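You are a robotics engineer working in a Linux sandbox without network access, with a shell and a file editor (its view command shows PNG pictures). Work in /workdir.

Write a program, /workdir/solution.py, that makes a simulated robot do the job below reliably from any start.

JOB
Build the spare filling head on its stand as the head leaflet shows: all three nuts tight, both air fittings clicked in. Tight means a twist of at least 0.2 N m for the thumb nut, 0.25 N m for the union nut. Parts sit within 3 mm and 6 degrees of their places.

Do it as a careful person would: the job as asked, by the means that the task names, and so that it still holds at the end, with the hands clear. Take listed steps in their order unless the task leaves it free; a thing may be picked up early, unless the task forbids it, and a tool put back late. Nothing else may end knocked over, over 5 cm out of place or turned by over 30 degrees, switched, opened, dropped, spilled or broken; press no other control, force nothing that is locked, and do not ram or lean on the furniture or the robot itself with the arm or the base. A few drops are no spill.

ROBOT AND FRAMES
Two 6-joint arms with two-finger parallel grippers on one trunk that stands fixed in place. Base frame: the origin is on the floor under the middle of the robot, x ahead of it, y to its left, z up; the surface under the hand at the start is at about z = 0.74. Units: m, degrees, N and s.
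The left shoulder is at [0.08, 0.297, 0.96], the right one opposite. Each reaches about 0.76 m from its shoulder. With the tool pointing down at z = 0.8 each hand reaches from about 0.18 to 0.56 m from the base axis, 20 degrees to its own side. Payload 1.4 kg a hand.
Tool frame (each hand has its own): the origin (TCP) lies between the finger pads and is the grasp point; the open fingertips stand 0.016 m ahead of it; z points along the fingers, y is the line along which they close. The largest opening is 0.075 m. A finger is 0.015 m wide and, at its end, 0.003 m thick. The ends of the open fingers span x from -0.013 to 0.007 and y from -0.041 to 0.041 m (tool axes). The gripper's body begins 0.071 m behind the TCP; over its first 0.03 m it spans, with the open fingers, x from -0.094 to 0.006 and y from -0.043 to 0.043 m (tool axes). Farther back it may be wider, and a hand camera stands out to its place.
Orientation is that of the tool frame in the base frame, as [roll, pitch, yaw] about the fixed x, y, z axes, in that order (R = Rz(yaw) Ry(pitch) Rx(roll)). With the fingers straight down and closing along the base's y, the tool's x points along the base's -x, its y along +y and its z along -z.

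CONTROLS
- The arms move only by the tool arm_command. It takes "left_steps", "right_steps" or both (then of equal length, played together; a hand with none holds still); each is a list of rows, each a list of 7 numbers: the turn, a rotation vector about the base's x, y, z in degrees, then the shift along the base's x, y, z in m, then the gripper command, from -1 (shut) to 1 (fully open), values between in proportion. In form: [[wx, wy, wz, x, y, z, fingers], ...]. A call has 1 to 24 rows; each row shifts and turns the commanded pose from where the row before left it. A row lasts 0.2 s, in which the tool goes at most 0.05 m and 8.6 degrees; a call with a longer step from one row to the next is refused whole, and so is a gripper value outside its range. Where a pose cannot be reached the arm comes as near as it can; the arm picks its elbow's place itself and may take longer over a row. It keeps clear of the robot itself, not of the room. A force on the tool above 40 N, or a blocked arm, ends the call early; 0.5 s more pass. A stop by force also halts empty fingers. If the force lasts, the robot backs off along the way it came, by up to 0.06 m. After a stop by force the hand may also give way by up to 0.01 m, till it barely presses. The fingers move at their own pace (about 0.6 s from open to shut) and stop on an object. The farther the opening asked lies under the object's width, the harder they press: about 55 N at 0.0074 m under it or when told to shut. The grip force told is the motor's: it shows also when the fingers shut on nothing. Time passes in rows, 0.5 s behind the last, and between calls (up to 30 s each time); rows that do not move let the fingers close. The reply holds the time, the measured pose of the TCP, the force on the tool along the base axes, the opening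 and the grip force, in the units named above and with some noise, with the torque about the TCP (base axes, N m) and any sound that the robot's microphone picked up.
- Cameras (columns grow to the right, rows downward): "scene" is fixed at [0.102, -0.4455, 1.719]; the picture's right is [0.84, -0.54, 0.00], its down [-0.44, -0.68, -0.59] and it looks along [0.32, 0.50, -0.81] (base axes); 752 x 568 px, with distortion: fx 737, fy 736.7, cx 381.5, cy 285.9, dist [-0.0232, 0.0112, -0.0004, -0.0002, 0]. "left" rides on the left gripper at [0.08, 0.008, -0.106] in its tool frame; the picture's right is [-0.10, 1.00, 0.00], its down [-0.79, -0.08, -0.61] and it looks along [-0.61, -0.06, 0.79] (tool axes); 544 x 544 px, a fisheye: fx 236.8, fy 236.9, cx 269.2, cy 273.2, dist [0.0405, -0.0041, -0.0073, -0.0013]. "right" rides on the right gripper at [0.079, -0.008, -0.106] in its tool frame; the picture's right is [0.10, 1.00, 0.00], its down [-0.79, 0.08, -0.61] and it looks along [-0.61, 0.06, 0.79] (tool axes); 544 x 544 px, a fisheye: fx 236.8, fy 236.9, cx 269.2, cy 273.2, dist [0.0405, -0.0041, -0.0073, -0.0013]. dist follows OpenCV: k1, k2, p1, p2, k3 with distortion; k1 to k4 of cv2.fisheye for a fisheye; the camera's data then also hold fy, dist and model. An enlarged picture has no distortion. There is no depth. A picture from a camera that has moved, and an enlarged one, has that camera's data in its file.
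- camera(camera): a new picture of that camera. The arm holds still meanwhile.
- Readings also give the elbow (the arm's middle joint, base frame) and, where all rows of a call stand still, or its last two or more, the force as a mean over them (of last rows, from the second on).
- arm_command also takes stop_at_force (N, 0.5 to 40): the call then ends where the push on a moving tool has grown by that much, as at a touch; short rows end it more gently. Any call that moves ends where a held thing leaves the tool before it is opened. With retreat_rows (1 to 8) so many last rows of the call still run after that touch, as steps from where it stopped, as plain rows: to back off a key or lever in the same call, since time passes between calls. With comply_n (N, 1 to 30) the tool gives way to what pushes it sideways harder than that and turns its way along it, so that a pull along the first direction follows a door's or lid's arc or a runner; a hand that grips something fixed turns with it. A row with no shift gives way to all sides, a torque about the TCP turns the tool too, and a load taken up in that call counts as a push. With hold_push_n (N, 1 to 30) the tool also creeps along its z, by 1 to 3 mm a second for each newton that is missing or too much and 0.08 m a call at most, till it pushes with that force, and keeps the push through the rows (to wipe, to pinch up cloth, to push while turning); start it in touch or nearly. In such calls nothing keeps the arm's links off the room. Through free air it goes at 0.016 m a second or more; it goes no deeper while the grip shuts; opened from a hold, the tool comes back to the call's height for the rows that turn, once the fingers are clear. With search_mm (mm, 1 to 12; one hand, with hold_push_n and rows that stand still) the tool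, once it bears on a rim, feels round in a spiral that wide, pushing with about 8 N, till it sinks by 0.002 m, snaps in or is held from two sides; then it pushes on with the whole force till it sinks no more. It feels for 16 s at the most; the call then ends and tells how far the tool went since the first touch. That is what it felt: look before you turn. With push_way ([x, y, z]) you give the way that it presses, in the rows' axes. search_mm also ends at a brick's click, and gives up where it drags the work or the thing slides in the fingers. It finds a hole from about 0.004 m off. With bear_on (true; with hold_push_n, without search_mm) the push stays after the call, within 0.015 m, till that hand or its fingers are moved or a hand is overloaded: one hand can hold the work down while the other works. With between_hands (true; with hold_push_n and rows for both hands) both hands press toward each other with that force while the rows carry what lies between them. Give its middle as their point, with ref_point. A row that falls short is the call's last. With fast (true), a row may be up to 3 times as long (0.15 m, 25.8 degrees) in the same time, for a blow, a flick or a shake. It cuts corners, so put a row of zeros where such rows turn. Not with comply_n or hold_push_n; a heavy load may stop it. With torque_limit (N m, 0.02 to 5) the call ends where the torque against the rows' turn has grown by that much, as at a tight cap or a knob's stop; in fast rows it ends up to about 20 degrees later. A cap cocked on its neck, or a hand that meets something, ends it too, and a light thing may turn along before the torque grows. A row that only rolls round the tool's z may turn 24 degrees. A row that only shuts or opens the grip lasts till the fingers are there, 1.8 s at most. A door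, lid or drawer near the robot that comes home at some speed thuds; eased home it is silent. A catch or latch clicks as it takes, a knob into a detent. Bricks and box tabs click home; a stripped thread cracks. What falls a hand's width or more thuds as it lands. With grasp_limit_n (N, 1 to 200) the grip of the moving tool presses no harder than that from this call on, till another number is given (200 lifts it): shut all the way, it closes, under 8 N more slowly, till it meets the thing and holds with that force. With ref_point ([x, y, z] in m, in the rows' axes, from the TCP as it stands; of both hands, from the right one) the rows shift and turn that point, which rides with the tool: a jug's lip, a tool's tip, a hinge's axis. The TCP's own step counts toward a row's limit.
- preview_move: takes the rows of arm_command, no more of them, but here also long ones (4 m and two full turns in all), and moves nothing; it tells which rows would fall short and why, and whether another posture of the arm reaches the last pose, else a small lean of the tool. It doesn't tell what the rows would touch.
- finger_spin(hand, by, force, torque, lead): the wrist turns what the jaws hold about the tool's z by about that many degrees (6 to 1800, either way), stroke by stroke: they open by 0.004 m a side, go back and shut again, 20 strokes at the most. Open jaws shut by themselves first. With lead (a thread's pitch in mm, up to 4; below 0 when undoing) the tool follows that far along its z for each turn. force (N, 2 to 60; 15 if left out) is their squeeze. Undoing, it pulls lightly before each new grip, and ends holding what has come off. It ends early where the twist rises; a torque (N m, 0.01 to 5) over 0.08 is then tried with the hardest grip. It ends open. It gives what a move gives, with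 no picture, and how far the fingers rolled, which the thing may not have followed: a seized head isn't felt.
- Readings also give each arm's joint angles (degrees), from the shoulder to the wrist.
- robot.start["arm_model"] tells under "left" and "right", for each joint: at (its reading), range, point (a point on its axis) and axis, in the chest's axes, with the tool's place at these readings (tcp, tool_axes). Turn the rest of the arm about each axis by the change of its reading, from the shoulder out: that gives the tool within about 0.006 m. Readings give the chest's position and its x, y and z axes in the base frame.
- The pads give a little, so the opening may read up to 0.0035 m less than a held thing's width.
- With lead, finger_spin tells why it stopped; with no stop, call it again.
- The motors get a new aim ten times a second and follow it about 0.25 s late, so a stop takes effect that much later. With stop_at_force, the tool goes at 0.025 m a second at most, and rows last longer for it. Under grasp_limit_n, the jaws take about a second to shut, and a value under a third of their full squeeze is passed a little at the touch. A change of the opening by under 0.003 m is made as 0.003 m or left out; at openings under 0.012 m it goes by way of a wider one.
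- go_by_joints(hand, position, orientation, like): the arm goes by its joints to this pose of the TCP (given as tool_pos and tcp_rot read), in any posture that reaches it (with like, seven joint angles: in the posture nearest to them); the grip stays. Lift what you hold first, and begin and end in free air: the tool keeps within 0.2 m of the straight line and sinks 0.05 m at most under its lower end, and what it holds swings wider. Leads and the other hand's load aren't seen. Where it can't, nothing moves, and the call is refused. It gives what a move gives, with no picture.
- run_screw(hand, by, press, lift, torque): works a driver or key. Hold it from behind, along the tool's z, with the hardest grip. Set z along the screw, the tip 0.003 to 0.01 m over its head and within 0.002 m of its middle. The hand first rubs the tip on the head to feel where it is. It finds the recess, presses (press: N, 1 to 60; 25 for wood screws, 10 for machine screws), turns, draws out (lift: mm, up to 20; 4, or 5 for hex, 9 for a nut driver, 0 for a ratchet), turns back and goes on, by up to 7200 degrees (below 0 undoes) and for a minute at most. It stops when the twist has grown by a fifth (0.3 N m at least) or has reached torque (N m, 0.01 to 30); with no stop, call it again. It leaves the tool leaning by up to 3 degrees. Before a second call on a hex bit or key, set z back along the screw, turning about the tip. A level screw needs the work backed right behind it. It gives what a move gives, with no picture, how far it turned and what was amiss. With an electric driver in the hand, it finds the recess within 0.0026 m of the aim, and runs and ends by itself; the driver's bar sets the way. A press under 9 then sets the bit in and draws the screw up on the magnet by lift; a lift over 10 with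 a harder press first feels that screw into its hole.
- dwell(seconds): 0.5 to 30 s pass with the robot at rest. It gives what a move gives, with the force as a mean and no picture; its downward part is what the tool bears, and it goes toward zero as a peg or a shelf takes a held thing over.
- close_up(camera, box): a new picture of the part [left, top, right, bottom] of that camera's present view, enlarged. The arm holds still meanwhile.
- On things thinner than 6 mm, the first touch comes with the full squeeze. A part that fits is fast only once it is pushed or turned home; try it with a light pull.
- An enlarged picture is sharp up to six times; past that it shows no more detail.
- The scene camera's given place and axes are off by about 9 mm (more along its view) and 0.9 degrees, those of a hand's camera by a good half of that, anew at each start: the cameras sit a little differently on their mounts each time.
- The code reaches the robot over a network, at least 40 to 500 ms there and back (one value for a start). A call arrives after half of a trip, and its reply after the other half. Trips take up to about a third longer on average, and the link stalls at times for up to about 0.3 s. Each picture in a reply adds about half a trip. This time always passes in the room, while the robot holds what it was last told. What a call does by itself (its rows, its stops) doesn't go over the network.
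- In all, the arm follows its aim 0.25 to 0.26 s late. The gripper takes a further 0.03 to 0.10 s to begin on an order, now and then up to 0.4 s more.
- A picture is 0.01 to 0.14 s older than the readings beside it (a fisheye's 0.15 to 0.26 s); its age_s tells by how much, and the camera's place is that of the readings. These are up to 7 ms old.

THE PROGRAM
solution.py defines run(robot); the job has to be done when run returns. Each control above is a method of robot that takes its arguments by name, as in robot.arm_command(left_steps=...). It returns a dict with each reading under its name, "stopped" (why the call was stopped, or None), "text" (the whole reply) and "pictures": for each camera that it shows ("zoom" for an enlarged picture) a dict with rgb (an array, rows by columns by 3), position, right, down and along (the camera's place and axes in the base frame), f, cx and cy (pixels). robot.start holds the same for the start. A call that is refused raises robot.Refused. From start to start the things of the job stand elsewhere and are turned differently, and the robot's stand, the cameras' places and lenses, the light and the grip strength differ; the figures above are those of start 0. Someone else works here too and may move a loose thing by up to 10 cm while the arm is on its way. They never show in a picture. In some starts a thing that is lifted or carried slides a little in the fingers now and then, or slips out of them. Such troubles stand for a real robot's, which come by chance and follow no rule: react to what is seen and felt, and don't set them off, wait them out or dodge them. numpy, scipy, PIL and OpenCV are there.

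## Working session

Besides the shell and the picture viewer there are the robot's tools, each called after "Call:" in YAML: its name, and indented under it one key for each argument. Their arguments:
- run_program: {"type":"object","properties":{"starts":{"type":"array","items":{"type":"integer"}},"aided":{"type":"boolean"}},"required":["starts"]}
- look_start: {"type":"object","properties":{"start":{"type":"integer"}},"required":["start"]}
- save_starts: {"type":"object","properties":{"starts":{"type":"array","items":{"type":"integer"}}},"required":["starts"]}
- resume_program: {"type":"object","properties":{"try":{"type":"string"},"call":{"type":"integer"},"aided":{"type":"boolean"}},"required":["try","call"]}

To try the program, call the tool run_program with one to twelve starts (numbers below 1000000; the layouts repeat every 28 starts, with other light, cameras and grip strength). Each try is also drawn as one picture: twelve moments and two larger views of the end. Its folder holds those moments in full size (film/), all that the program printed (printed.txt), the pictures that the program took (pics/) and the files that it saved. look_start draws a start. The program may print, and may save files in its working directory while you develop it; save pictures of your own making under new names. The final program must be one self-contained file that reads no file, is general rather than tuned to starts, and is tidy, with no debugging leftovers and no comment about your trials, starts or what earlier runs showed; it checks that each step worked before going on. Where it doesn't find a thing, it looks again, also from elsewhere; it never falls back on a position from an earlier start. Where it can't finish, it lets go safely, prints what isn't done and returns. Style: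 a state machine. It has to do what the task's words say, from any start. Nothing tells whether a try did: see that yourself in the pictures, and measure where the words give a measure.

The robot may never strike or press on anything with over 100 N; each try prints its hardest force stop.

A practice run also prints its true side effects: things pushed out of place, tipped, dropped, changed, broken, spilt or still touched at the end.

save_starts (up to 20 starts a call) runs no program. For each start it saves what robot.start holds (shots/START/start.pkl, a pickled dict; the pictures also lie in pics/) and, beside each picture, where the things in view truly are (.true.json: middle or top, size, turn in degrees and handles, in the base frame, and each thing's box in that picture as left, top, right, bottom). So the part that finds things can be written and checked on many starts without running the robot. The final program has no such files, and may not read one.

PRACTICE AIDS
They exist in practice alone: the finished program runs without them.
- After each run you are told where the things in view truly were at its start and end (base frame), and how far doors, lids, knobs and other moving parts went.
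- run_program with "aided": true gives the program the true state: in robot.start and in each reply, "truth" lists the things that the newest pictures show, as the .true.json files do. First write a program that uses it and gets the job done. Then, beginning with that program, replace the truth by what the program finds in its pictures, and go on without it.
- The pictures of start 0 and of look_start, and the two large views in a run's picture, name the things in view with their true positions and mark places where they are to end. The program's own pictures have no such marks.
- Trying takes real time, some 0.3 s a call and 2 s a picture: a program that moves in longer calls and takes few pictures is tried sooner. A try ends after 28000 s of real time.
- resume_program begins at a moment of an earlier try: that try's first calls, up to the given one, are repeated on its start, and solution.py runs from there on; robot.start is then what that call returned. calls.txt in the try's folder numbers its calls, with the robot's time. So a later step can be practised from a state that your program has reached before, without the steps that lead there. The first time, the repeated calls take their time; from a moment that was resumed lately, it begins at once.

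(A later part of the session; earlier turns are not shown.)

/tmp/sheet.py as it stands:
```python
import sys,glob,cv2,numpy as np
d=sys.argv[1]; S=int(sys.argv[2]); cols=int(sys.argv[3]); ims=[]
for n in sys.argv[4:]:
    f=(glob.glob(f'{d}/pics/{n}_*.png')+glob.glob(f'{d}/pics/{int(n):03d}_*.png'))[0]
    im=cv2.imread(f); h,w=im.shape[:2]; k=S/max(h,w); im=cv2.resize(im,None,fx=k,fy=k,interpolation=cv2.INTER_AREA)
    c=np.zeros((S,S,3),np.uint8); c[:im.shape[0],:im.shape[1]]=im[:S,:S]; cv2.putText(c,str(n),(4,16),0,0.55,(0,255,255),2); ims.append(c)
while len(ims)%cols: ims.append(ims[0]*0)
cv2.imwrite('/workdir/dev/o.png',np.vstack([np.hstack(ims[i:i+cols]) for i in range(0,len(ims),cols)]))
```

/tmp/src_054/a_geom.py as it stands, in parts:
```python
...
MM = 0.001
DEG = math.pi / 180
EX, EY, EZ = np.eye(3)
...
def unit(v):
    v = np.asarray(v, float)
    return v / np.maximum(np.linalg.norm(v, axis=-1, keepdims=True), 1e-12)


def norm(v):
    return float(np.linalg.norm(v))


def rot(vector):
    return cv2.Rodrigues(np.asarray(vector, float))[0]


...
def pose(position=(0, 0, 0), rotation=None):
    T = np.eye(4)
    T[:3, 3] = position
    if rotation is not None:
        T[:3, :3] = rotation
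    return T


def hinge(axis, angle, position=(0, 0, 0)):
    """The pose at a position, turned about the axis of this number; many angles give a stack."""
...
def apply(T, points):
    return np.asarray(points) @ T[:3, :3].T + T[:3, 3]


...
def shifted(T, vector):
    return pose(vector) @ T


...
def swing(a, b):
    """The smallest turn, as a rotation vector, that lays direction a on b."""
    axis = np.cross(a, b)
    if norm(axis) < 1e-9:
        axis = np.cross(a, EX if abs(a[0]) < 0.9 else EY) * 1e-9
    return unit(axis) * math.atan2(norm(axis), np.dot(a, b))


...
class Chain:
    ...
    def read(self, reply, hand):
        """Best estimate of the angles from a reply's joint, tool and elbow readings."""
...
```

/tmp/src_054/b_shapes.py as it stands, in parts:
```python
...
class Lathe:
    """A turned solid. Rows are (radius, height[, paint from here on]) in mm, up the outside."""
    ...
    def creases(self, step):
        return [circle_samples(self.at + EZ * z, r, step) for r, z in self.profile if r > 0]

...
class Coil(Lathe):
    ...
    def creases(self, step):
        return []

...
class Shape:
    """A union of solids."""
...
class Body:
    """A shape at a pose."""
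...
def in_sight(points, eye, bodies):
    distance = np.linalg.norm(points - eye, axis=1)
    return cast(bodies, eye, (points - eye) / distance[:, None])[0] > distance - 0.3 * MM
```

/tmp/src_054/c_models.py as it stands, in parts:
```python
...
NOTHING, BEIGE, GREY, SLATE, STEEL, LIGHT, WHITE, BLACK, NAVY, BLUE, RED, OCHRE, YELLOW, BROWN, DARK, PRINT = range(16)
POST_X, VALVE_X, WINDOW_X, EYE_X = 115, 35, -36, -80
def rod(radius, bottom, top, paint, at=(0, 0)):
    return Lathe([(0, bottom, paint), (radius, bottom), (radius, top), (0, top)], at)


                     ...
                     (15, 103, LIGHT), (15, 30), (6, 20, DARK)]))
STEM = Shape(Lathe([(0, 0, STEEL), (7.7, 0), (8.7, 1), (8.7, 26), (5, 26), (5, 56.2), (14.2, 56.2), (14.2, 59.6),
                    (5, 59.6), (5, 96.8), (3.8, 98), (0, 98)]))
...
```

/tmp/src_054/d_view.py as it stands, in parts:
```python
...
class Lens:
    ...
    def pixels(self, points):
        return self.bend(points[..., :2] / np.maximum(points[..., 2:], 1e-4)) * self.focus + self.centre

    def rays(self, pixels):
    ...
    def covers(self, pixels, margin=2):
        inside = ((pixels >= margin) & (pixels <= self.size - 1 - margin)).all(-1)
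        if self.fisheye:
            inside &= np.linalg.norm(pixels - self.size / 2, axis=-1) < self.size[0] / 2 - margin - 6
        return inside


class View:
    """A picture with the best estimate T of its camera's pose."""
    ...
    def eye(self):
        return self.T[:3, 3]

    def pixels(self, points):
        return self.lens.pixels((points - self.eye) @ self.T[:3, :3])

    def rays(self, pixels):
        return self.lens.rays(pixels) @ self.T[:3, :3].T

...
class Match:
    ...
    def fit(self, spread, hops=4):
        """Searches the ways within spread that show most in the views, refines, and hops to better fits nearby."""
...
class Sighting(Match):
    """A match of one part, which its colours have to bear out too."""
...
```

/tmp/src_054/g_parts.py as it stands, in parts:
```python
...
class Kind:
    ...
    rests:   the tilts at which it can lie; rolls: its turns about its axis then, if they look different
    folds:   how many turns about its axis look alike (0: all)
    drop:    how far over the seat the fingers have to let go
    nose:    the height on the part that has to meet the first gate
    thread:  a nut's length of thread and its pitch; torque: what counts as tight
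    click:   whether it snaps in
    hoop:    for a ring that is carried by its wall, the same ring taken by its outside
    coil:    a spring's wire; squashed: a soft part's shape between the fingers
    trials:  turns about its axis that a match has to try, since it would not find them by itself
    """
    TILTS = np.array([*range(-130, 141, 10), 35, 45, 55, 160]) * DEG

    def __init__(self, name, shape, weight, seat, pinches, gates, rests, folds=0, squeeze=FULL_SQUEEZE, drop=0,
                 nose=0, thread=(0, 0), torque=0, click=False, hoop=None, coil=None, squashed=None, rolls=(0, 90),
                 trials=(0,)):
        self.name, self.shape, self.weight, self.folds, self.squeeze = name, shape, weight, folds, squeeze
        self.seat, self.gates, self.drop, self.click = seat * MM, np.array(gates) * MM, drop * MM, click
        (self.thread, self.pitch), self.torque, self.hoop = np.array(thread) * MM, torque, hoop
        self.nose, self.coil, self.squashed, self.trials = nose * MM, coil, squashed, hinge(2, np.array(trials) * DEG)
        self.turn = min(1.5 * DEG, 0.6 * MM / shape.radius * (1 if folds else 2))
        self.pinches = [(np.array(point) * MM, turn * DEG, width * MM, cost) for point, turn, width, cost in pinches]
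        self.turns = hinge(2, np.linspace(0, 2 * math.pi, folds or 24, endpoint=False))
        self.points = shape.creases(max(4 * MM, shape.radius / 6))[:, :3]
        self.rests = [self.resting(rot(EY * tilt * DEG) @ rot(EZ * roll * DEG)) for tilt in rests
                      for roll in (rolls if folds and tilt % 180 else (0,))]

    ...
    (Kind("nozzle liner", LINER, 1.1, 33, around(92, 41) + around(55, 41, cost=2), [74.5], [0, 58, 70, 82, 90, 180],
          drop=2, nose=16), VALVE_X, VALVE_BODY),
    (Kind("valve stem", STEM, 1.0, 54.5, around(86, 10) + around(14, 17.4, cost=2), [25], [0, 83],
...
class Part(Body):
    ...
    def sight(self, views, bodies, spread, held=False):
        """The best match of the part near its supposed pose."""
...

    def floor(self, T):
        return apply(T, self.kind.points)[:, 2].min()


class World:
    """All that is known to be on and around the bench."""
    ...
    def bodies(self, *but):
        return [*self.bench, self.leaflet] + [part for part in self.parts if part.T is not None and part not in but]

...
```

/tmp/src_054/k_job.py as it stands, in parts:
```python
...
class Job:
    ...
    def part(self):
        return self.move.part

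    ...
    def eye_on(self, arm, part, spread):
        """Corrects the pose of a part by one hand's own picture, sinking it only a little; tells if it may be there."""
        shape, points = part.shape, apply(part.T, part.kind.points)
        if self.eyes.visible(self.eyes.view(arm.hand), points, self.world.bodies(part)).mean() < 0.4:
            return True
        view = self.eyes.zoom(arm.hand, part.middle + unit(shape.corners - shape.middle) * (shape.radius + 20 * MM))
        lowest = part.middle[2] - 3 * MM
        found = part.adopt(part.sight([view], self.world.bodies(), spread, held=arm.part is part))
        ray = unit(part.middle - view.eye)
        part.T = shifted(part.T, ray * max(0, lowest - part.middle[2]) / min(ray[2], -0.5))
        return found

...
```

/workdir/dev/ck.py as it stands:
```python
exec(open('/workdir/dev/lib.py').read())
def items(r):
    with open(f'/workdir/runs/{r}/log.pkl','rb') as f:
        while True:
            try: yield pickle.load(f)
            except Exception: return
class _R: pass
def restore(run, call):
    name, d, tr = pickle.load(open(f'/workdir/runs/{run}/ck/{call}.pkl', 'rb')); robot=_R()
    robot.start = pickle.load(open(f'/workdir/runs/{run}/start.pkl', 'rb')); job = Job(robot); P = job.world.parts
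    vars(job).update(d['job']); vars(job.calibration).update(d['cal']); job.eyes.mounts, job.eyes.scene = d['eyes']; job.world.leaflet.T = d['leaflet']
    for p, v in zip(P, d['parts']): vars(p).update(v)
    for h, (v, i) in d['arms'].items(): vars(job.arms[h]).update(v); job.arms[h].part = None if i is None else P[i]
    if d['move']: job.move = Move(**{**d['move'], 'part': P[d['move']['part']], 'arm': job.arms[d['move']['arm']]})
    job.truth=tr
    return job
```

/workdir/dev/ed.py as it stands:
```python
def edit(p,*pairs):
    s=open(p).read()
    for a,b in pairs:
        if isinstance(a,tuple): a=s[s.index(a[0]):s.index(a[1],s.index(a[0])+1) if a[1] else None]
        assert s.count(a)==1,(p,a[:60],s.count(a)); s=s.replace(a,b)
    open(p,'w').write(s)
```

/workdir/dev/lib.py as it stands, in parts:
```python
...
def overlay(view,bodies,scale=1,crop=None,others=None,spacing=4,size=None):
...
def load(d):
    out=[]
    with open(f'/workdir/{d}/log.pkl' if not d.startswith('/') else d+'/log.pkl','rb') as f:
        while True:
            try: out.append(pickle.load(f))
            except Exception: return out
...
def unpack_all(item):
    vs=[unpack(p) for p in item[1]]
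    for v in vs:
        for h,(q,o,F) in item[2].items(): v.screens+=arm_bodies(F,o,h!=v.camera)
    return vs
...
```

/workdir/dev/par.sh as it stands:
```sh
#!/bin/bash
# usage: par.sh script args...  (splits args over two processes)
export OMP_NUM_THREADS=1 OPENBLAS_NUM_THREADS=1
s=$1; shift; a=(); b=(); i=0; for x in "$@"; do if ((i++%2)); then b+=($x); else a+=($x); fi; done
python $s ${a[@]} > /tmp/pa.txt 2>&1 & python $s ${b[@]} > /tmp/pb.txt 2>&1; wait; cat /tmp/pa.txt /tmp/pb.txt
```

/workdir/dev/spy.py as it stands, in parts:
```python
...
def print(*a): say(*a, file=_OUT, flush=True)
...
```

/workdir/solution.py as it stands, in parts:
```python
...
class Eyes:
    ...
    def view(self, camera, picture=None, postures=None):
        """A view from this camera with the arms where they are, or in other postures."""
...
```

View /workdir/dev/o.png

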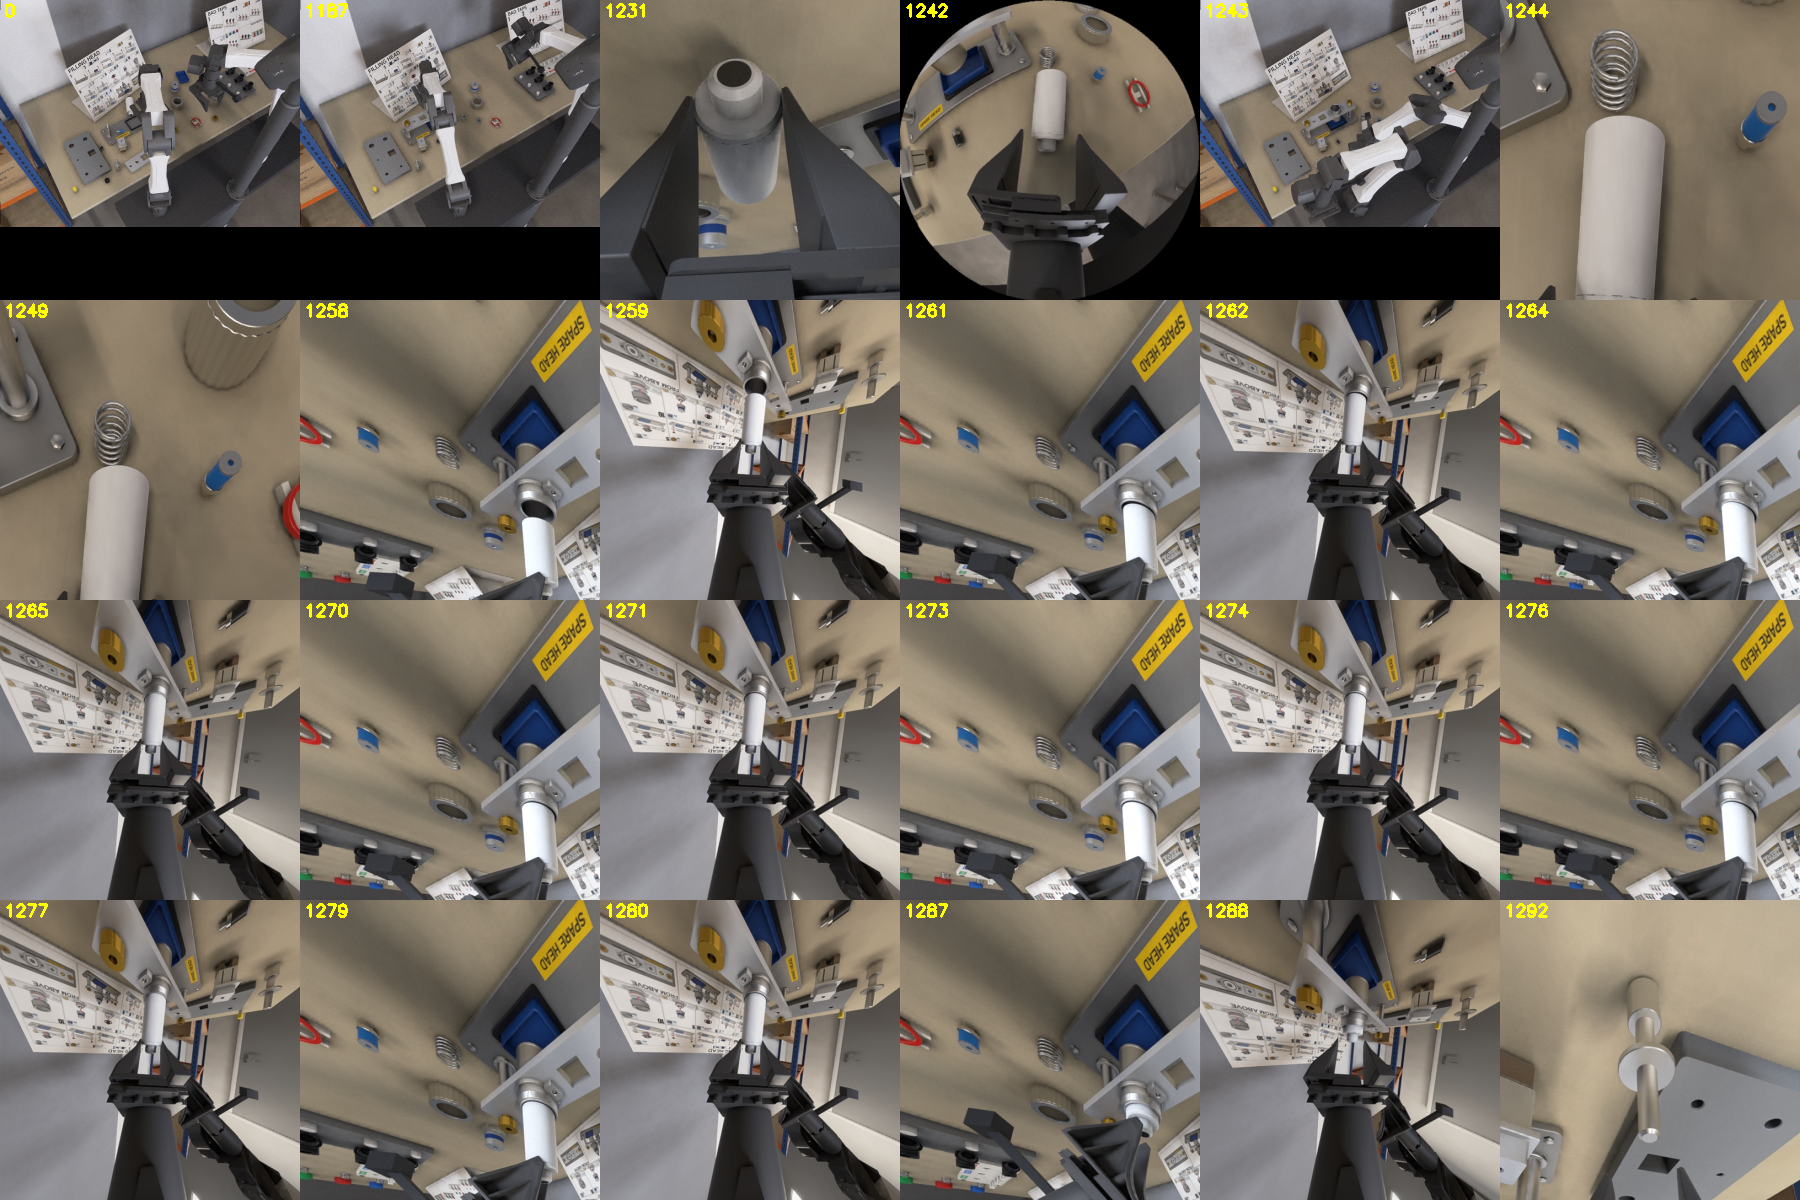

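```bash
cd /workdir; grep -n "def _save" -A8 dev/spy*.py | cut -c1-260; grep -n "'eye_on'" -A10 dev/spy*.py | cut -c1-260; grep -n "^class View" -A22 src/d_view.py; grep -n "^class Match" -A16 src/d_view.py; grep -n "def fit" -A16 src/d_view.py; grep -n "def unpack" -A6 dev/*.py | cut -c1-240; grep -o "liner [0-9]* \[[^]]*\]\[[^]]*\]" runs/04[4-9]*/dev.txt runs/05[01]*/dev.txt | awk -F: '!s[$1]++' | cut -c6-120
```

```text
dev/spy_job.py:12:def _save(job, views, part, tag):
dev/spy_job.py-13-    _N[0] += 1
dev/spy_job.py-14-    if views: cv2.imwrite('ov/%03d.jpg' % _N[0], np.hstack([_overlay(v, [(b, (255, 0, 255)) for b in job.world.fixed(part)] + [(part, (0, 255, 0))] * (part.T is not None), job.world.bodies()) for v in views])[..., ::-1], [cv2.IMWRITE_JPEG_QUA
dev/spy_job.py-15-    dump('views', [pack(v) for v in views], {h: (a.q, a.opening, a.frames()) for h, a in job.arms.items()}, tag, _N[0], job.world.parts.index(part), [(p.T, p.seated) for p in job.world.parts], job.world.leaflet.T)
dev/spy_job.py-16-    return '#%d' % _N[0]
dev/spy_job.py-17-class _Robot:
dev/spy_job.py-18-    def __init__(s, r): s._r = r; s.start = r.start; s.Refused = r.Refused
dev/spy_job.py-19-    def __getattr__(s, n):
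dev/spy_job.py-20-        if n.startswith('_'): raise AttributeError(n)
dev/spy_job.py:56:@spy(Job, 'eye_on')
dev/spy_job.py-57-def _(orig, self, arm, part, *a):
dev/spy_job.py-58-    _LAST['seen'] = None; ok = orig(self, arm, part, *a); m = _LAST['seen']
dev/spy_job.py-59-    if m is None: print('  eye_on blind'); return ok
dev/spy_job.py-60-    print('  eye_on', _save(self, m.views, part, 'eye'), ok, _sup(m), m.twist[:3] / MM, m.twist[3:] / DEG, _true(self, part)); return ok
dev/spy_job.py-61-@spy(Arm, 'press')
dev/spy_job.py-62-def _(orig, self, postures, point, *a, **k):
dev/spy_job.py-63-    orig(self, postures, point, *a, **k); p = self.part
dev/spy_job.py-64-    print('   press', np.array(a[:1]), np.array(a[1:2]) / DEG, 'F', self.reply[self.hand + '_wrist_force'], *(('off', (p.T[:3, 3] - p.seat[:3, 3]) / MM, gap(p.kind.nearest(p.seat, p.T), p.T)[1] / DEG, _true(None, p)) if p else (apply(self.T, 
dev/spy_job.py-65-@spy(Arm, 'fingers')
dev/spy_job.py-66-def _(orig, self, *a):
49:class View:
50-    """A picture with the best estimate T of its camera's pose."""
51-    TONE = np.log(np.arange(256, dtype=np.float32) + 25)
52-
53-    def __init__(self, picture):
54-        self.rgb, self.lens = picture["rgb"], Lens(picture)
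55-        axes = np.array([picture["right"], picture["down"], picture["along"]]).T
56-        self.told = pose(picture["position"], Rotation.from_matrix(axes).as_matrix())
57-        self.T = self.told
58-        self.screens = []
59-
60-    @property
61-    def eye(self):
62-        return self.T[:3, 3]
63-
64-    def pixels(self, points):
65-        return self.lens.pixels((points - self.eye) @ self.T[:3, :3])
66-
67-    def rays(self, pixels):
68-        return self.lens.rays(pixels) @ self.T[:3, :3].T
69-
70-    def pixel_size(self, point):
71-        return norm(point - self.eye) / self.lens.focus[0]
212:class Match:
213-    """Finds the rigid motion M of some bodies that lays their edges on those in some views."""
214-
215-    def __init__(self, views, bodies, others=(), about=None, spacing=5):
216-        self.views, self.bodies, self.others, self.spacing = views, bodies, others, spacing
217-        self.about = bodies[0].middle if about is None else about
218-        self.twist, self.information = np.zeros(6), np.zeros((6, 6))
219-        self.score = self.support = self.credit = 0.0
220-        self.collect()
221-
222-    @property
223-    def M(self):
224-        return motion(self.twist, self.about)
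225-
226-    def collect(self):
227-        now = [Body(body.shape, self.M @ body.T) for body in self.bodies]
228-        around = now + [body for body in self.others if body not in self.bodies]
281:    def fit(self, spread, hops=4):
282-        """Searches the ways within spread that show most in the views, refines, and hops to better fits nearby."""
283-        if not self.samples:
284-            return self
285-        drawn = [(view, *view.draw(self.M, rows)) for view, rows in self.samples]
286-        A = np.vstack([np.einsum("ni,nij->nj", normals, pixel_rates(view, points, self.about))
287-                       for view, points, _, normals in drawn]) @ spread.T
288-        _, sizes, ways = (part[:6] for part in np.linalg.svd(A / math.sqrt(len(A)), full_matrices=False))
289-        plain = copy.copy(self).refine(2 * spread, (8, 5, 3, 2, 1.5))
290-        if sizes[0] > 1.5:
291-            self.search(3 * ways[:3] @ spread, grain=2.0)
292-        if sizes[0] > 5:
293-            self.search((ways * np.minimum(3, max(4, sizes[0] / 2) / sizes)[:, None])[:4] @ spread, grain=1.5)
294-
295-        def merit(match):
296-            return match.credit - 0.001 * norm(match.twist @ np.linalg.pinv(spread)) ** 2
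297-
dev/lib.py:42:def unpack(p):
dev/lib.py-43-    v=View.__new__(View); v.rgb=cv2.imdecode(p['png'],1); v.lens=Lens.__new__(Lens); vars(v.lens).update(p['lens']); v.told,v.T,v.camera,v.screens=p['told'],p['T'],p['camera'],[]
dev/lib.py-44-    return v
dev/lib.py:45:def unpack_all(item):
dev/lib.py-46-    vs=[unpack(p) for p in item[1]]
dev/lib.py-47-    for v in vs:
dev/lib.py-48-        for h,(q,o,F) in item[2].items(): v.screens+=arm_bodies(F,o,h!=v.camera)
dev/lib.py-49-    return vs
dev/lib.py-50-cv2.setNumThreads(1)
046_start67/dev.txt:liner 88 [54, 91, 20][0.42, 0.91, 0.0]
047_start68/dev.txt:liner 83 [-17, -139, 25][0.04, -0.99, 0.14]
047_start71/dev.txt:liner 93 [-169, 26, 34][-0.94, 0.13, 0.31]
047_start74/dev.txt:liner 77 [-27, 95, 35][-0.01, 0.85, 0.53]
050_start95/dev.txt:liner 84 [54, 91, 20][0.42, 0.91, 0.0]
050_start96/dev.txt:liner 84 [-18, -139, 25][0.05, -0.99, 0.14]
051_start102/dev.txt:liner 69 [-27, 95, 35][-0.0, 0.85, 0.53]
051_start99/dev.txt:liner 91 [-170, 26, 34][-0.94, 0.11, 0.33]
```

```bash
cd /workdir; python /tmp/sheet.py runs/054_start123 360 4 1032 1034 1103 1105 1186 1139 1145 1151
```

```text
(no output)
```

View /workdir/dev/o.png

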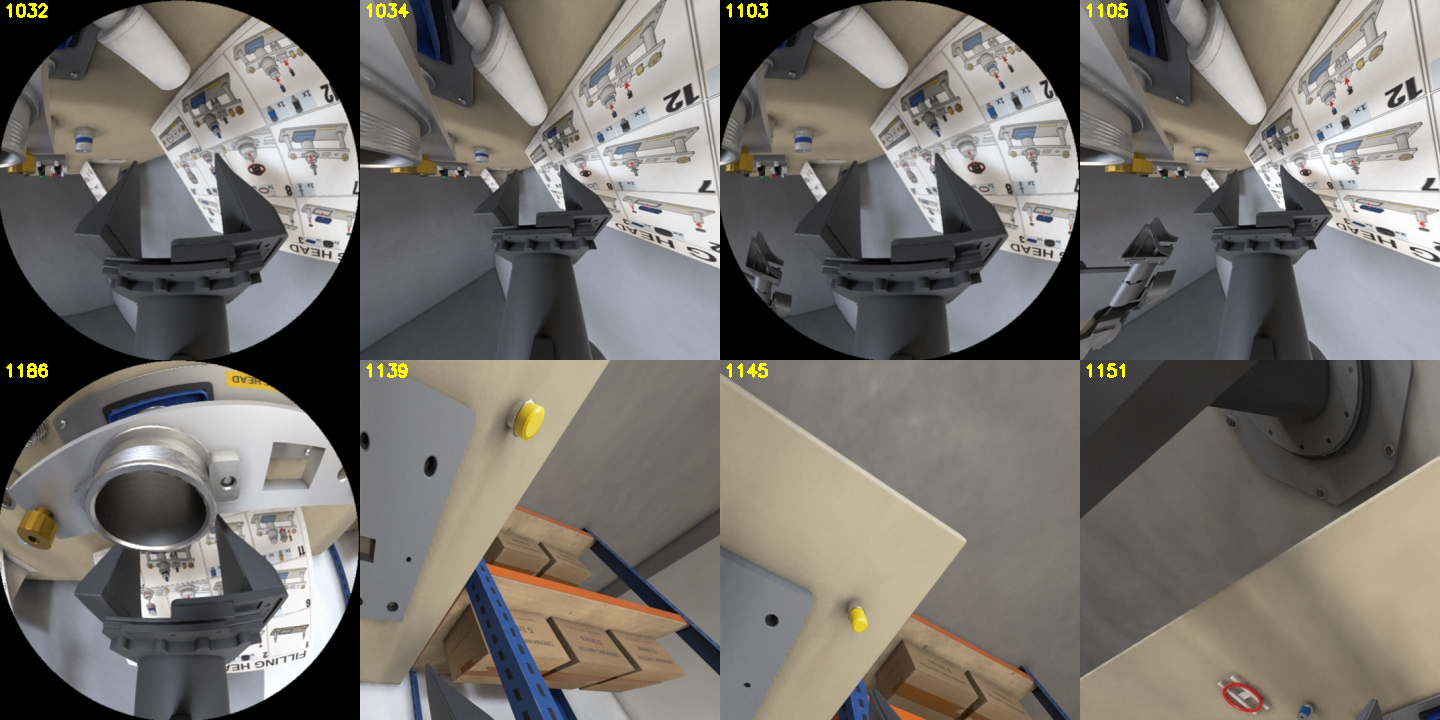

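```bash
cd /workdir; cat > /tmp/flip.py <<'E'
exec(open('/workdir/dev/ck.py').read())
FLIP=hinge(0,math.pi,EZ*119*MM)
SP=np.diag([3*MM,3*MM,1.5*MM,0.4*DEG,0.4*DEG,1.5*DEG])
def both(views,part,bodies,T):
    out=[]
    for G in (T,T@FLIP):
        part.T=G; out.append(part.sight(views,bodies,SP))
    return out
for run in sys.argv[1:]:
    if run=='123':
        w=World(); p=w.parts[7]
        def V(n):
            f=glob.glob(f'/workdir/runs/054_start123/pics/{n}_*.png')[0]; j=json.load(open(f[:-3]+'json')); j['rgb']=cv2.imread(f)[...,::-1].copy(); v=View(j); v.T=shifted(v.told,-EZ*0.74); v.camera='right'; return v
        v=V(1242); k=544/300
        ends=[]
        for px in ((151,71),(147,150)):
            r=v.rays(np.array([px],float)*k)[0]; ends.append(v.eye+r*(0.02-v.eye[2])/r[2])
        ax=unit(ends[0]-ends[1]); T=pose(ends[0]-ax*103*MM,rot(swing(EZ,ax))); p.T=T
        m=p.sight([v],[],np.diag([8*MM]*3+[4*DEG]*3)); T=m.T; print('rough',norm(ends[0]-ends[1])/MM,m.credit)
        ims=[]
        for ns in ((1244,),(1242,),(1242,1244)):
            vs=[V(n) for n in ns]; a,b=both(vs,p,[],T); print('123',ns,'right way %.2f reversed %.2f'%(a.credit,b.credit))
            ims+= [overlay(vs[-1],[Body(p.shape,x.T)],size=400) for x in (a,b)]
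        cv2.imwrite('/workdir/dev/o.png',np.hstack(ims[:4])[...,::-1]); continue
    for it in items(run):
        if it[0]=='views' and it[3]=='eye' and it[5]==7 and it[6][7][0] is not None and it[6][7][0][2,2]<0.9:
            w=World(); w.leaflet.T=it[7]
            for q,(T,s) in zip(w.parts,it[6]): q.T,q.seated=T,s
            p=w.parts[7]; a,b=both(unpack_all(it),p,w.bodies(),p.T)
            print(run,it[4],'right way %.2f reversed %.2f'%(a.credit,b.credit),flush=True)
        if it[0]=='views' and it[5]==8 and it[3]=='check': break
E
time dev/par.sh /tmp/flip.py 123 046_start67 047_start68 047_start71 047_start74 050_start95 050_start96 051_start102 051_start99 044_start22 047_start72 049_start84
```

```text
rough 112.4656718342907 0.7632648677661501
123 (1244,) right way 1.06 reversed 0.79
123 (1242,) right way 0.74 reversed 0.68
123 (1242, 1244) right way 0.85 reversed 0.64
047_start68 66 right way 0.93 reversed 0.35
047_start68 67 right way 0.98 reversed 0.82
047_start68 68 right way 0.90 reversed 0.76
047_start68 69 right way 0.52 reversed 0.40
047_start68 70 right way 0.98 reversed 1.32
047_start68 71 right way 1.04 reversed 1.30
047_start74 17 right way 1.01 reversed 0.99
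047_start74 18 right way 0.99 reversed 1.07
047_start74 19 right way 1.08 reversed 0.99
047_start74 64 right way 1.00 reversed 1.27
047_start74 65 right way 1.00 reversed 1.30
050_start96 54 right way 0.68 reversed 0.76
050_start96 55 right way 0.75 reversed 0.65
050_start96 56 right way 0.47 reversed 0.20
050_start96 57 right way 1.02 reversed 1.28
050_start96 58 right way 1.12 reversed 1.27
051_start99 12 right way 1.05 reversed 1.34
051_start99 13 right way 1.14 reversed 0.95
046_start67 12 right way 0.98 reversed 0.97
046_start67 13 right way 0.83 reversed 0.94
046_start67 14 right way 0.85 reversed 0.87
046_start67 56 right way 1.08 reversed 1.11
046_start67 57 right way 1.08 reversed 1.02
047_start71 12 right way 1.11 reversed 1.02
047_start71 13 right way 1.04 reversed 0.92
050_start95 16 right way 0.91 reversed 0.99
050_start95 17 right way 0.82 reversed 0.92
050_start95 18 right way 0.82 reversed 0.83
050_start95 65 right way 1.05 reversed 1.27
050_start95 66 right way 1.11 reversed 1.32
051_start102 16 right way 0.83 reversed 0.77
051_start102 17 right way 0.89 reversed 0.81
051_start102 18 right way 0.92 reversed 0.93
051_start102 50 right way 1.01 reversed 1.31
051_start102 51 right way 1.07 reversed 1.28
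Traceback (most recent call last):
  File "/tmp/flip.py", line 25, in <module>
    for it in items(run):
              ~~~~~^^^^^
  File "<string>", line 3, in items
FileNotFoundError: [Errno 2] No such file or directory: '/workdir/runs/044_start22/log.pkl'
real	0m8.065s
user	0m7.300s
sys	0m1.579s
```

View /workdir/dev/o.png

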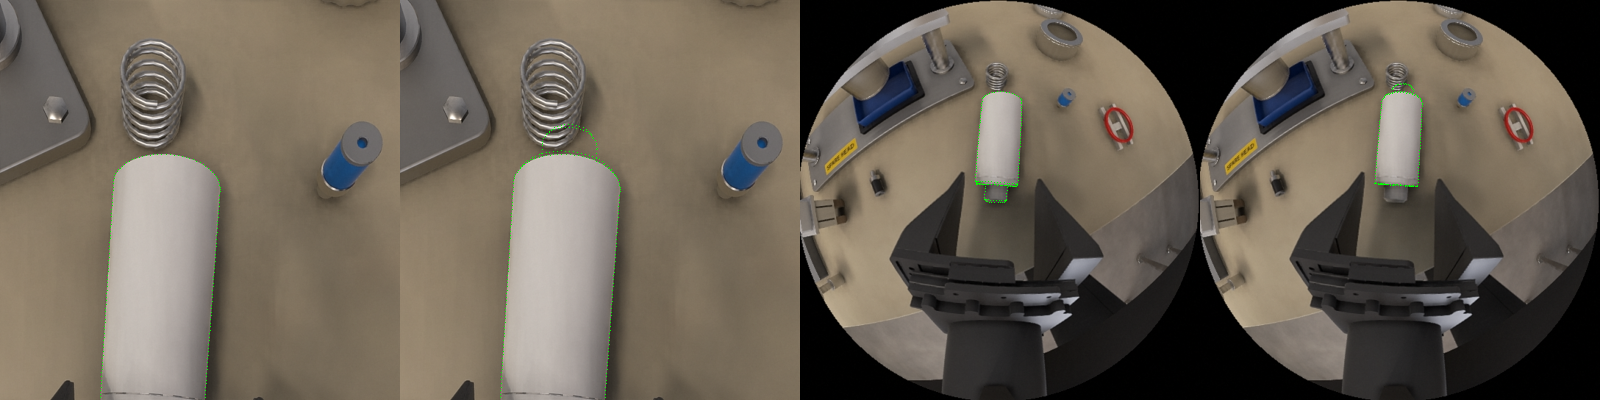

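```bash
cd /workdir; sed -n 226,280p src/d_view.py; cat > /tmp/flip2.py <<'E'
exec(open('/workdir/dev/ck.py').read())
FLIP=hinge(0,math.pi,EZ*119*MM)
NOZZLE=Shape(Lathe([(6,0,WHITE),(9,0),(10.5,2),(10.5,15),(6,15)]))
SP=np.diag([3*MM,3*MM,1.5*MM,0.4*DEG,0.4*DEG,1.5*DEG])
def noz(views,p,bodies,T):
    p.T=T; tip=Body(NOZZLE,T)
    others=[b for b in bodies if b is not p]+[Body(BARREL,T)]
    pts=apply(T,NOZZLE.creases(3*MM)[:,:3])
    vis=[(v.lens.covers(v.pixels(pts))&in_sight(pts,v.eye,[*v.screens,*others])).mean() for v in views]
    s=Sighting(views,tip,others).fit(np.diag([1*MM]*3+[0.3*DEG]*3),0)
    return 'vis %.2f n %3d sup %.2f cred %5.2f'%(max(vis),getattr(s,'count',0),s.support,s.credit)
BARREL=Shape(rod(20.4,16,103,WHITE))
for run in sys.argv[1:]:
    if run=='123':
        w=World(); p=w.parts[7]
        def V(n):
            f=glob.glob(f'/workdir/runs/054_start123/pics/{n}_*.png')[0]; j=json.load(open(f[:-3]+'json')); j['rgb']=cv2.imread(f)[...,::-1].copy(); v=View(j); v.T=shifted(v.told,-EZ*0.74); v.camera='right'; return v
        v=V(1242); k=544/300; ends=[]
        for px in ((151,71),(147,150)):
            r=v.rays(np.array([px],float)*k)[0]; ends.append(v.eye+r*(0.02-v.eye[2])/r[2])
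        ax=unit(ends[0]-ends[1]); p.T=pose(ends[0]-ax*103*MM,rot(swing(EZ,ax))); T=p.sight([v],[],np.diag([8*MM]*3+[4*DEG]*3)).T
        for n in (1244,1242):
            vs=[V(n)]; p.T=T; a=p.sight(vs,[],SP).T; p.T=T@FLIP; b=p.sight(vs,[],SP).T
            print('123',n,'RIGHT',noz(vs,p,[],a),' | WRONG',noz(vs,p,[],b))
        continue
    if not os.path.exists(f'/workdir/runs/{run}/log.pkl'): continue
    first=True
    for it in items(run):
        if it[0]=='views' and it[5]==7 and it[6][7][0] is not None and ((it[3]=='eye' and it[6][7][0][2,2]<0.9) or (it[3] not in ('eye','check') and first)):
            if it[3]!='eye': first=False
            w=World(); w.leaflet.T=it[7]
            for q,(T,s) in zip(w.parts,it[6]): q.T,q.seated=T,s
            p=w.parts[7]; T=p.T; vs=unpack_all(it); B=w.bodies()
            print(run,it[3],it[4],'RIGHT',noz(vs,p,B,T),' | WRONG',noz(vs,p,B,T@FLIP),flush=True)
        if it[0]=='views' and it[5]==8 and it[3]=='check': break
E
time dev/par.sh /tmp/flip2.py 123 046_start67 047_start68 047_start71 047_start74 050_start95 050_start96 051_start102 051_start99 051_start98 051_start101 051_start103 051_start105 051_start120
```

```text
    def collect(self):
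        now = [Body(body.shape, self.M @ body.T) for body in self.bodies]
        around = now + [body for body in self.others if body not in self.bodies]
        self.samples = []
        for view in self.views:
            rows = [(view.edges(body, around, self.spacing), was.T) for body, was in zip(now, self.bodies)]
            rows = np.vstack([np.hstack([apply(T, s[:, :3]), s[:, 3:] @ T[:3, :3].T]) for s, T in rows])
            if len(rows) >= 8:
                self.samples.append((view, rows))
        self.count = sum(len(rows) for _, rows in self.samples)

    def search(self, ranges, grain=3.0):
        """Tries a grid of motions within the ranges (one twist a row) and takes the best."""
        if not self.samples:
            return self
        drawn = [(view, *view.draw(self.M, rows[::len(rows) // 400 + 1])) for view, rows in self.samples]
        rates = [pixel_rates(view, points, self.about + self.twist[:3]) @ ranges.T for view, points, _, _ in drawn]
        spans = np.array([np.sqrt((rate ** 2).sum(1).mean(0)) for rate in rates])
        counts = np.maximum(spans.max(0) / grain, 0.5)
        counts = np.ceil(counts * min(1, (4000 / np.prod(2 * counts + 1)) ** (1 / len(counts)))).astype(int)
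        grid = np.stack(np.meshgrid(*[np.linspace(-1, 1, 2 * n + 1) for n in counts]), -1).reshape(-1, len(counts))
        total = -0.03 * (grid ** 2).mean(1)
        for (view, _, pixels, normals), rate, span in zip(drawn, rates, spans):
            shrink = max(1, round((span / counts).max() / 1.7))
            field = cv2.GaussianBlur(edge_field(view.tone, shrink), (0, 0), 0.7)
            tried = pixels + (grid @ rate.reshape(-1, len(counts)).T).reshape(len(grid), -1, 2)
            found = sample(field, (tried + 0.5) / shrink - 0.5).reshape(len(grid), -1)
            total = total + found @ doubled(normals).ravel() / sum(len(row[2]) for row in drawn)
        self.twist = self.twist + grid[total.argmax()] @ ranges
        self.score = total.max()
        self.collect()
        return self

    def refine(self, spread, reaches=(5, 3, 2, 1.5)):
        """Least squares from here, the motion being expected within spread (one twist a row)."""
        for reach in reaches if self.samples else ():
            rates, misses, weights = [], [], []
            for view, rows in self.samples:
                points, pixels, normals = view.draw(self.M, rows)
                noise = math.hypot(1, 0.25 * MM / view.pixel_size(points.mean(0)))
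                miss, weight = view.nearest_edges(pixels, normals, reach * math.sqrt(noise))
                rate = pixel_rates(view, points, self.about + self.twist[:3])
                rates.append(np.einsum("ni,nij->nj", normals, rate) / noise)
                misses.append(miss / noise)
                weights.append(weight)
            rates, misses, weights = np.vstack(rates), np.concatenate(misses), np.concatenate(weights)
            wanted, A = misses + rates @ self.twist, rates @ spread.T
            for scale in (reach / 2, reach / 3, reach / 4):
                trust = weights / (1 + ((wanted - rates @ self.twist) / scale) ** 2)
                normal = (A.T * trust) @ A + np.eye(len(spread))
                self.twist = np.linalg.solve(normal, (A.T * trust) @ wanted) @ spread
            self.information = (rates.T * trust) @ rates
            self.support = self.credit = float(np.mean(weights * (abs(wanted - rates @ self.twist) < 0.7)))
        return self

123 1244 RIGHT vis 0.00 n   0 sup 0.00 cred  0.00  | WRONG vis 0.40 n  30 sup 0.18 cred  0.00
123 1242 RIGHT vis 1.00 n  32 sup 0.51 cred  0.55  | WRONG vis 0.44 n  17 sup 0.14 cred  0.00
047_start68 eye 66 RIGHT vis 0.11 n  20 sup 0.80 cred  0.81  | WRONG vis 0.45 n  83 sup 0.22 cred  0.16
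047_start68 eye 67 RIGHT vis 0.09 n   8 sup 0.66 cred  0.66  | WRONG vis 0.74 n 113 sup 0.09 cred -0.00
047_start68 eye 68 RIGHT vis 0.00 n   0 sup 0.00 cred  0.00  | WRONG vis 1.00 n 117 sup 0.14 cred  0.07
047_start68 eye 69 RIGHT vis 0.00 n   0 sup 0.00 cred  0.00  | WRONG vis 1.00 n 142 sup 0.06 cred -0.08
047_start68 eye 70 RIGHT vis 0.60 n  50 sup 0.45 cred  0.82  | WRONG vis 0.00 n   0 sup 0.00 cred  0.00
047_start68 eye 71 RIGHT vis 0.49 n  33 sup 0.41 cred  0.75  | WRONG vis 0.00 n   0 sup 0.00 cred  0.00
047_start68 measure 72 RIGHT vis 0.49 n  72 sup 0.63 cred  0.85  | WRONG vis 0.61 n  14 sup 0.01 cred  0.09
047_start74 eye 17 RIGHT vis 0.54 n  43 sup 0.48 cred  0.85  | WRONG vis 0.54 n  35 sup 0.40 cred  0.24
047_start74 eye 18 RIGHT vis 0.93 n  85 sup 0.75 cred  1.12  | WRONG vis 0.28 n  22 sup 0.52 cred  0.41
047_start74 eye 19 RIGHT vis 0.47 n  93 sup 0.80 cred  1.18  | WRONG vis 0.27 n  16 sup 0.43 cred  0.39
047_start74 eye 64 RIGHT vis 0.61 n  53 sup 0.42 cred  0.78  | WRONG vis 0.00 n   0 sup 0.00 cred  0.00
047_start74 eye 65 RIGHT vis 0.61 n  52 sup 0.42 cred  0.78  | WRONG vis 0.00 n   0 sup 0.00 cred  0.00
047_start74 measure 66 RIGHT vis 0.61 n  82 sup 0.63 cred  0.82  | WRONG vis 0.61 n  48 sup 0.13 cred  0.12
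050_start96 eye 54 RIGHT vis 0.11 n  21 sup 0.61 cred  0.81  | WRONG vis 0.35 n  40 sup 0.31 cred  0.30
050_start96 eye 55 RIGHT vis 0.00 n   0 sup 0.00 cred  0.00  | WRONG vis 0.46 n  74 sup 0.29 cred  0.24
050_start96 eye 56 RIGHT vis 0.09 n  11 sup 0.80 cred  0.80  | WRONG vis 1.00 n 115 sup 0.07 cred -0.11
050_start96 eye 57 RIGHT vis 0.38 n  29 sup 0.48 cred  0.77  | WRONG vis 0.00 n   0 sup 0.00 cred  0.00
050_start96 eye 58 RIGHT vis 0.28 n  18 sup 0.58 cred  0.86  | WRONG vis 0.00 n   0 sup 0.00 cred  0.00
050_start96 measure 59 RIGHT vis 0.61 n  89 sup 0.53 cred  0.64  | WRONG vis 1.00 n  19 sup 0.39 cred  0.32
051_start99 eye 12 RIGHT vis 0.37 n  41 sup 0.56 cred  0.82  | WRONG vis 0.00 n   0 sup 0.00 cred  0.00
051_start99 eye 13 RIGHT vis 0.34 n  26 sup 0.51 cred  0.75  | WRONG vis 0.39 n  78 sup 0.96 cred  0.68
051_start99 measure 55 RIGHT vis 0.61 n  82 sup 0.59 cred  0.88  | WRONG vis 0.80 n 189 sup 0.18 cred  0.14
051_start101 measure 57 RIGHT vis 0.61 n  81 sup 0.67 cred  0.86  | WRONG vis 0.51 n  99 sup 0.22 cred  0.24
051_start105 measure 58 RIGHT vis 0.61 n  73 sup 0.68 cred  0.74  | WRONG vis 0.62 n  73 sup 0.18 cred  0.24
046_start67 eye 12 RIGHT vis 1.00 n  70 sup 0.44 cred  0.42  | WRONG vis 0.00 n   0 sup 0.00 cred  0.00
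046_start67 eye 13 RIGHT vis 1.00 n  72 sup 0.51 cred  0.42  | WRONG vis 0.00 n   0 sup 0.00 cred  0.00
046_start67 eye 14 RIGHT vis 1.00 n 102 sup 0.44 cred  0.35  | WRONG vis 0.00 n   0 sup 0.00 cred  0.00
046_start67 eye 56 RIGHT vis 0.61 n  57 sup 0.40 cred  0.78  | WRONG vis 0.00 n   0 sup 0.00 cred  0.00
046_start67 eye 57 RIGHT vis 0.61 n  37 sup 0.40 cred  0.78  | WRONG vis 0.31 n  16 sup 0.38 cred  0.02
046_start67 measure 58 RIGHT vis 0.61 n  65 sup 0.61 cred  0.79  | WRONG vis 0.61 n  22 sup 0.21 cred  0.15
047_start71 eye 12 RIGHT vis 0.31 n  14 sup 0.65 cred  0.92  | WRONG vis 0.06 n  29 sup 0.52 cred  0.20
047_start71 eye 13 RIGHT vis 0.36 n  26 sup 0.45 cred  0.76  | WRONG vis 0.61 n  88 sup 0.16 cred -0.19
047_start71 measure 59 RIGHT vis 0.63 n  54 sup 0.56 cred  0.66  | WRONG vis 0.61 n  57 sup 0.15 cred  0.24
050_start95 eye 16 RIGHT vis 1.00 n  71 sup 0.42 cred  0.45  | WRONG vis 0.00 n   0 sup 0.00 cred  0.00
050_start95 eye 17 RIGHT vis 1.00 n 100 sup 0.48 cred  0.42  | WRONG vis 0.00 n   0 sup 0.00 cred  0.00
050_start95 eye 18 RIGHT vis 1.00 n 100 sup 0.42 cred  0.35  | WRONG vis 0.00 n   0 sup 0.00 cred  0.00
050_start95 eye 65 RIGHT vis 0.55 n  49 sup 0.46 cred  0.81  | WRONG vis 0.00 n   0 sup 0.00 cred  0.00
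050_start95 eye 66 RIGHT vis 0.40 n  31 sup 0.39 cred  0.72  | WRONG vis 0.00 n   0 sup 0.00 cred  0.00
050_start95 measure 67 RIGHT vis 0.42 n  37 sup 0.56 cred  0.84  | WRONG vis 0.39 n  65 sup 0.46 cred  0.53
051_start102 eye 16 RIGHT vis 0.76 n  30 sup 0.49 cred  0.68  | WRONG vis 0.12 n   0 sup 0.00 cred  0.00
051_start102 eye 17 RIGHT vis 0.72 n  50 sup 0.38 cred  0.58  | WRONG vis 0.00 n   0 sup 0.00 cred  0.00
051_start102 eye 18 RIGHT vis 1.00 n 138 sup 0.42 cred  0.58  | WRONG vis 0.00 n   0 sup 0.00 cred  0.00
051_start102 eye 50 RIGHT vis 0.49 n  46 sup 0.44 cred  0.79  | WRONG vis 0.00 n   0 sup 0.00 cred  0.00
051_start102 eye 51 RIGHT vis 0.37 n  22 sup 0.51 cred  0.81  | WRONG vis 0.00 n   0 sup 0.00 cred  0.00
051_start102 measure 52 RIGHT vis 0.61 n  88 sup 0.53 cred  0.45  | WRONG vis 1.00 n  36 sup 0.15 cred  0.07
051_start98 measure 59 RIGHT vis 0.61 n  39 sup 0.60 cred  0.66  | WRONG vis 1.00 n  34 sup 0.16 cred  0.20
051_start103 measure 59 RIGHT vis 0.61 n  36 sup 0.54 cred  0.41  | WRONG vis 1.00 n  44 sup 0.49 cred  0.61
051_start120 measure 58 RIGHT vis 0.55 n  36 sup 0.62 cred  0.89  | WRONG vis 0.98 n  81 sup 0.28 cred  0.25
real	0m3.531s
user	0m3.887s
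sys	0m0.673s
```

```bash
cd /workdir; python - <<'E'
exec(open('/workdir/dev/ed.py').read())
edit('src/c_models.py',
('''STEM = Shape(''','''LINER_ENDS = Shape(Lathe([(6, 0, WHITE), (9, 0), (10.5, 2), (10.5, 15), (6, 15)])), Shape(rod(20.4, 16, 103, WHITE))
STEM = Shape('''))
edit('src/g_parts.py',
('''    trials:  turns about''','''    ends:    for a part that looks much the same end for end, the shapes of its tip and of the rest
    trials:  turns about'''),
('''                 trials=(0,)):''','''                 ends=None, trials=(0,)):'''),
('''        (self.thread, self.pitch), self.torque, self.hoop = np.array(thread) * MM, torque, hoop
''','''        (self.thread, self.pitch), self.torque, self.hoop, self.ends = np.array(thread) * MM, torque, hoop, ends
'''),
('''          drop=2, nose=16), VALVE_X''','''          drop=2, nose=16, ends=LINER_ENDS), VALVE_X'''),
('''    def floor(self, T):''','''    def lacks_tip(self, views, bodies):
        """Tells if the views show no tip where a lying part should have it, so that it may lie end for end."""
        if self.kind.ends is None or self.T[2, 2] > 0.9:
            return False
        tip, rest = (Body(shape, self.T) for shape in self.kind.ends)
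        seen = Sighting(views, tip, [*bodies, rest]).fit(np.diag([MM] * 3 + [0.3 * DEG] * 3), 0)
        return seen.count >= 20 and seen.credit < 0.2

    def floor(self, T):'''))
edit('src/k_job.py',
('''        ray = unit(part.middle - view.eye)
''','''        found = found and not part.lacks_tip([view], self.world.bodies(part))
        ray = unit(part.middle - view.eye)
'''))
E
cat src/*.py > solution.py; python dev/lint.py 1; awk 'length>120' solution.py; python -B -c "import solution; print('ok')"
sed -e 's/^def noz(views,p,bodies,T):/def noz(views,p,bodies,T):\n    p.T=T; return str(p.lacks_tip(views,[b for b in bodies if b is not p]))\ndef old(views,p,bodies,T):/' /tmp/flip2.py > /tmp/flip3.py
dev/par.sh /tmp/flip3.py 123 046_start67 047_start68 047_start71 047_start74 050_start95 050_start96 051_start102 051_start99 > /tmp/f3.txt; grep "^123" /tmp/f3.txt; grep " eye " /tmp/f3.txt | awk '{print $4,$5,$7,$8}' | sort | uniq -c; grep -i "error\|Trace" /tmp/f3.txt; diff /tmp/solution_054.py solution.py; cp solution.py /tmp/solution_055.py; cp -r src /tmp/src_055
```

```text
ok
123 1244 RIGHT False  | WRONG True
123 1242 RIGHT False  | WRONG False
     28 RIGHT False WRONG False
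      7 RIGHT False WRONG True
566a567
> LINER_ENDS = Shape(Lathe([(6, 0, WHITE), (9, 0), (10.5, 2), (10.5, 15), (6, 15)])), Shape(rod(20.4, 16, 103, WHITE))
1348a1350
>     ends:    for a part that looks much the same end for end, the shapes of its tip and of the rest
1355c1357
<                  trials=(0,)):
---
>                  ends=None, trials=(0,)):
1358c1360
<         (self.thread, self.pitch), self.torque, self.hoop = np.array(thread) * MM, torque, hoop
---
>         (self.thread, self.pitch), self.torque, self.hoop, self.ends = np.array(thread) * MM, torque, hoop, ends
1427c1429
<           drop=2, nose=16), VALVE_X, VALVE_BODY),
---
>           drop=2, nose=16, ends=LINER_ENDS), VALVE_X, VALVE_BODY),
1509a1512,1519
>     def lacks_tip(self, views, bodies):
>         """Tells if the views show no tip where a lying part should have it, so that it may lie end for end."""
>         if self.kind.ends is None or self.T[2, 2] > 0.9:
>             return False
>         tip, rest = (Body(shape, self.T) for shape in self.kind.ends)
>         seen = Sighting(views, tip, [*bodies, rest]).fit(np.diag([MM] * 3 + [0.3 * DEG] * 3), 0)
>         return seen.count >= 20 and seen.credit < 0.2
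> 
2430a2441
>         found = found and not part.lacks_tip([view], self.world.bodies(part))
```

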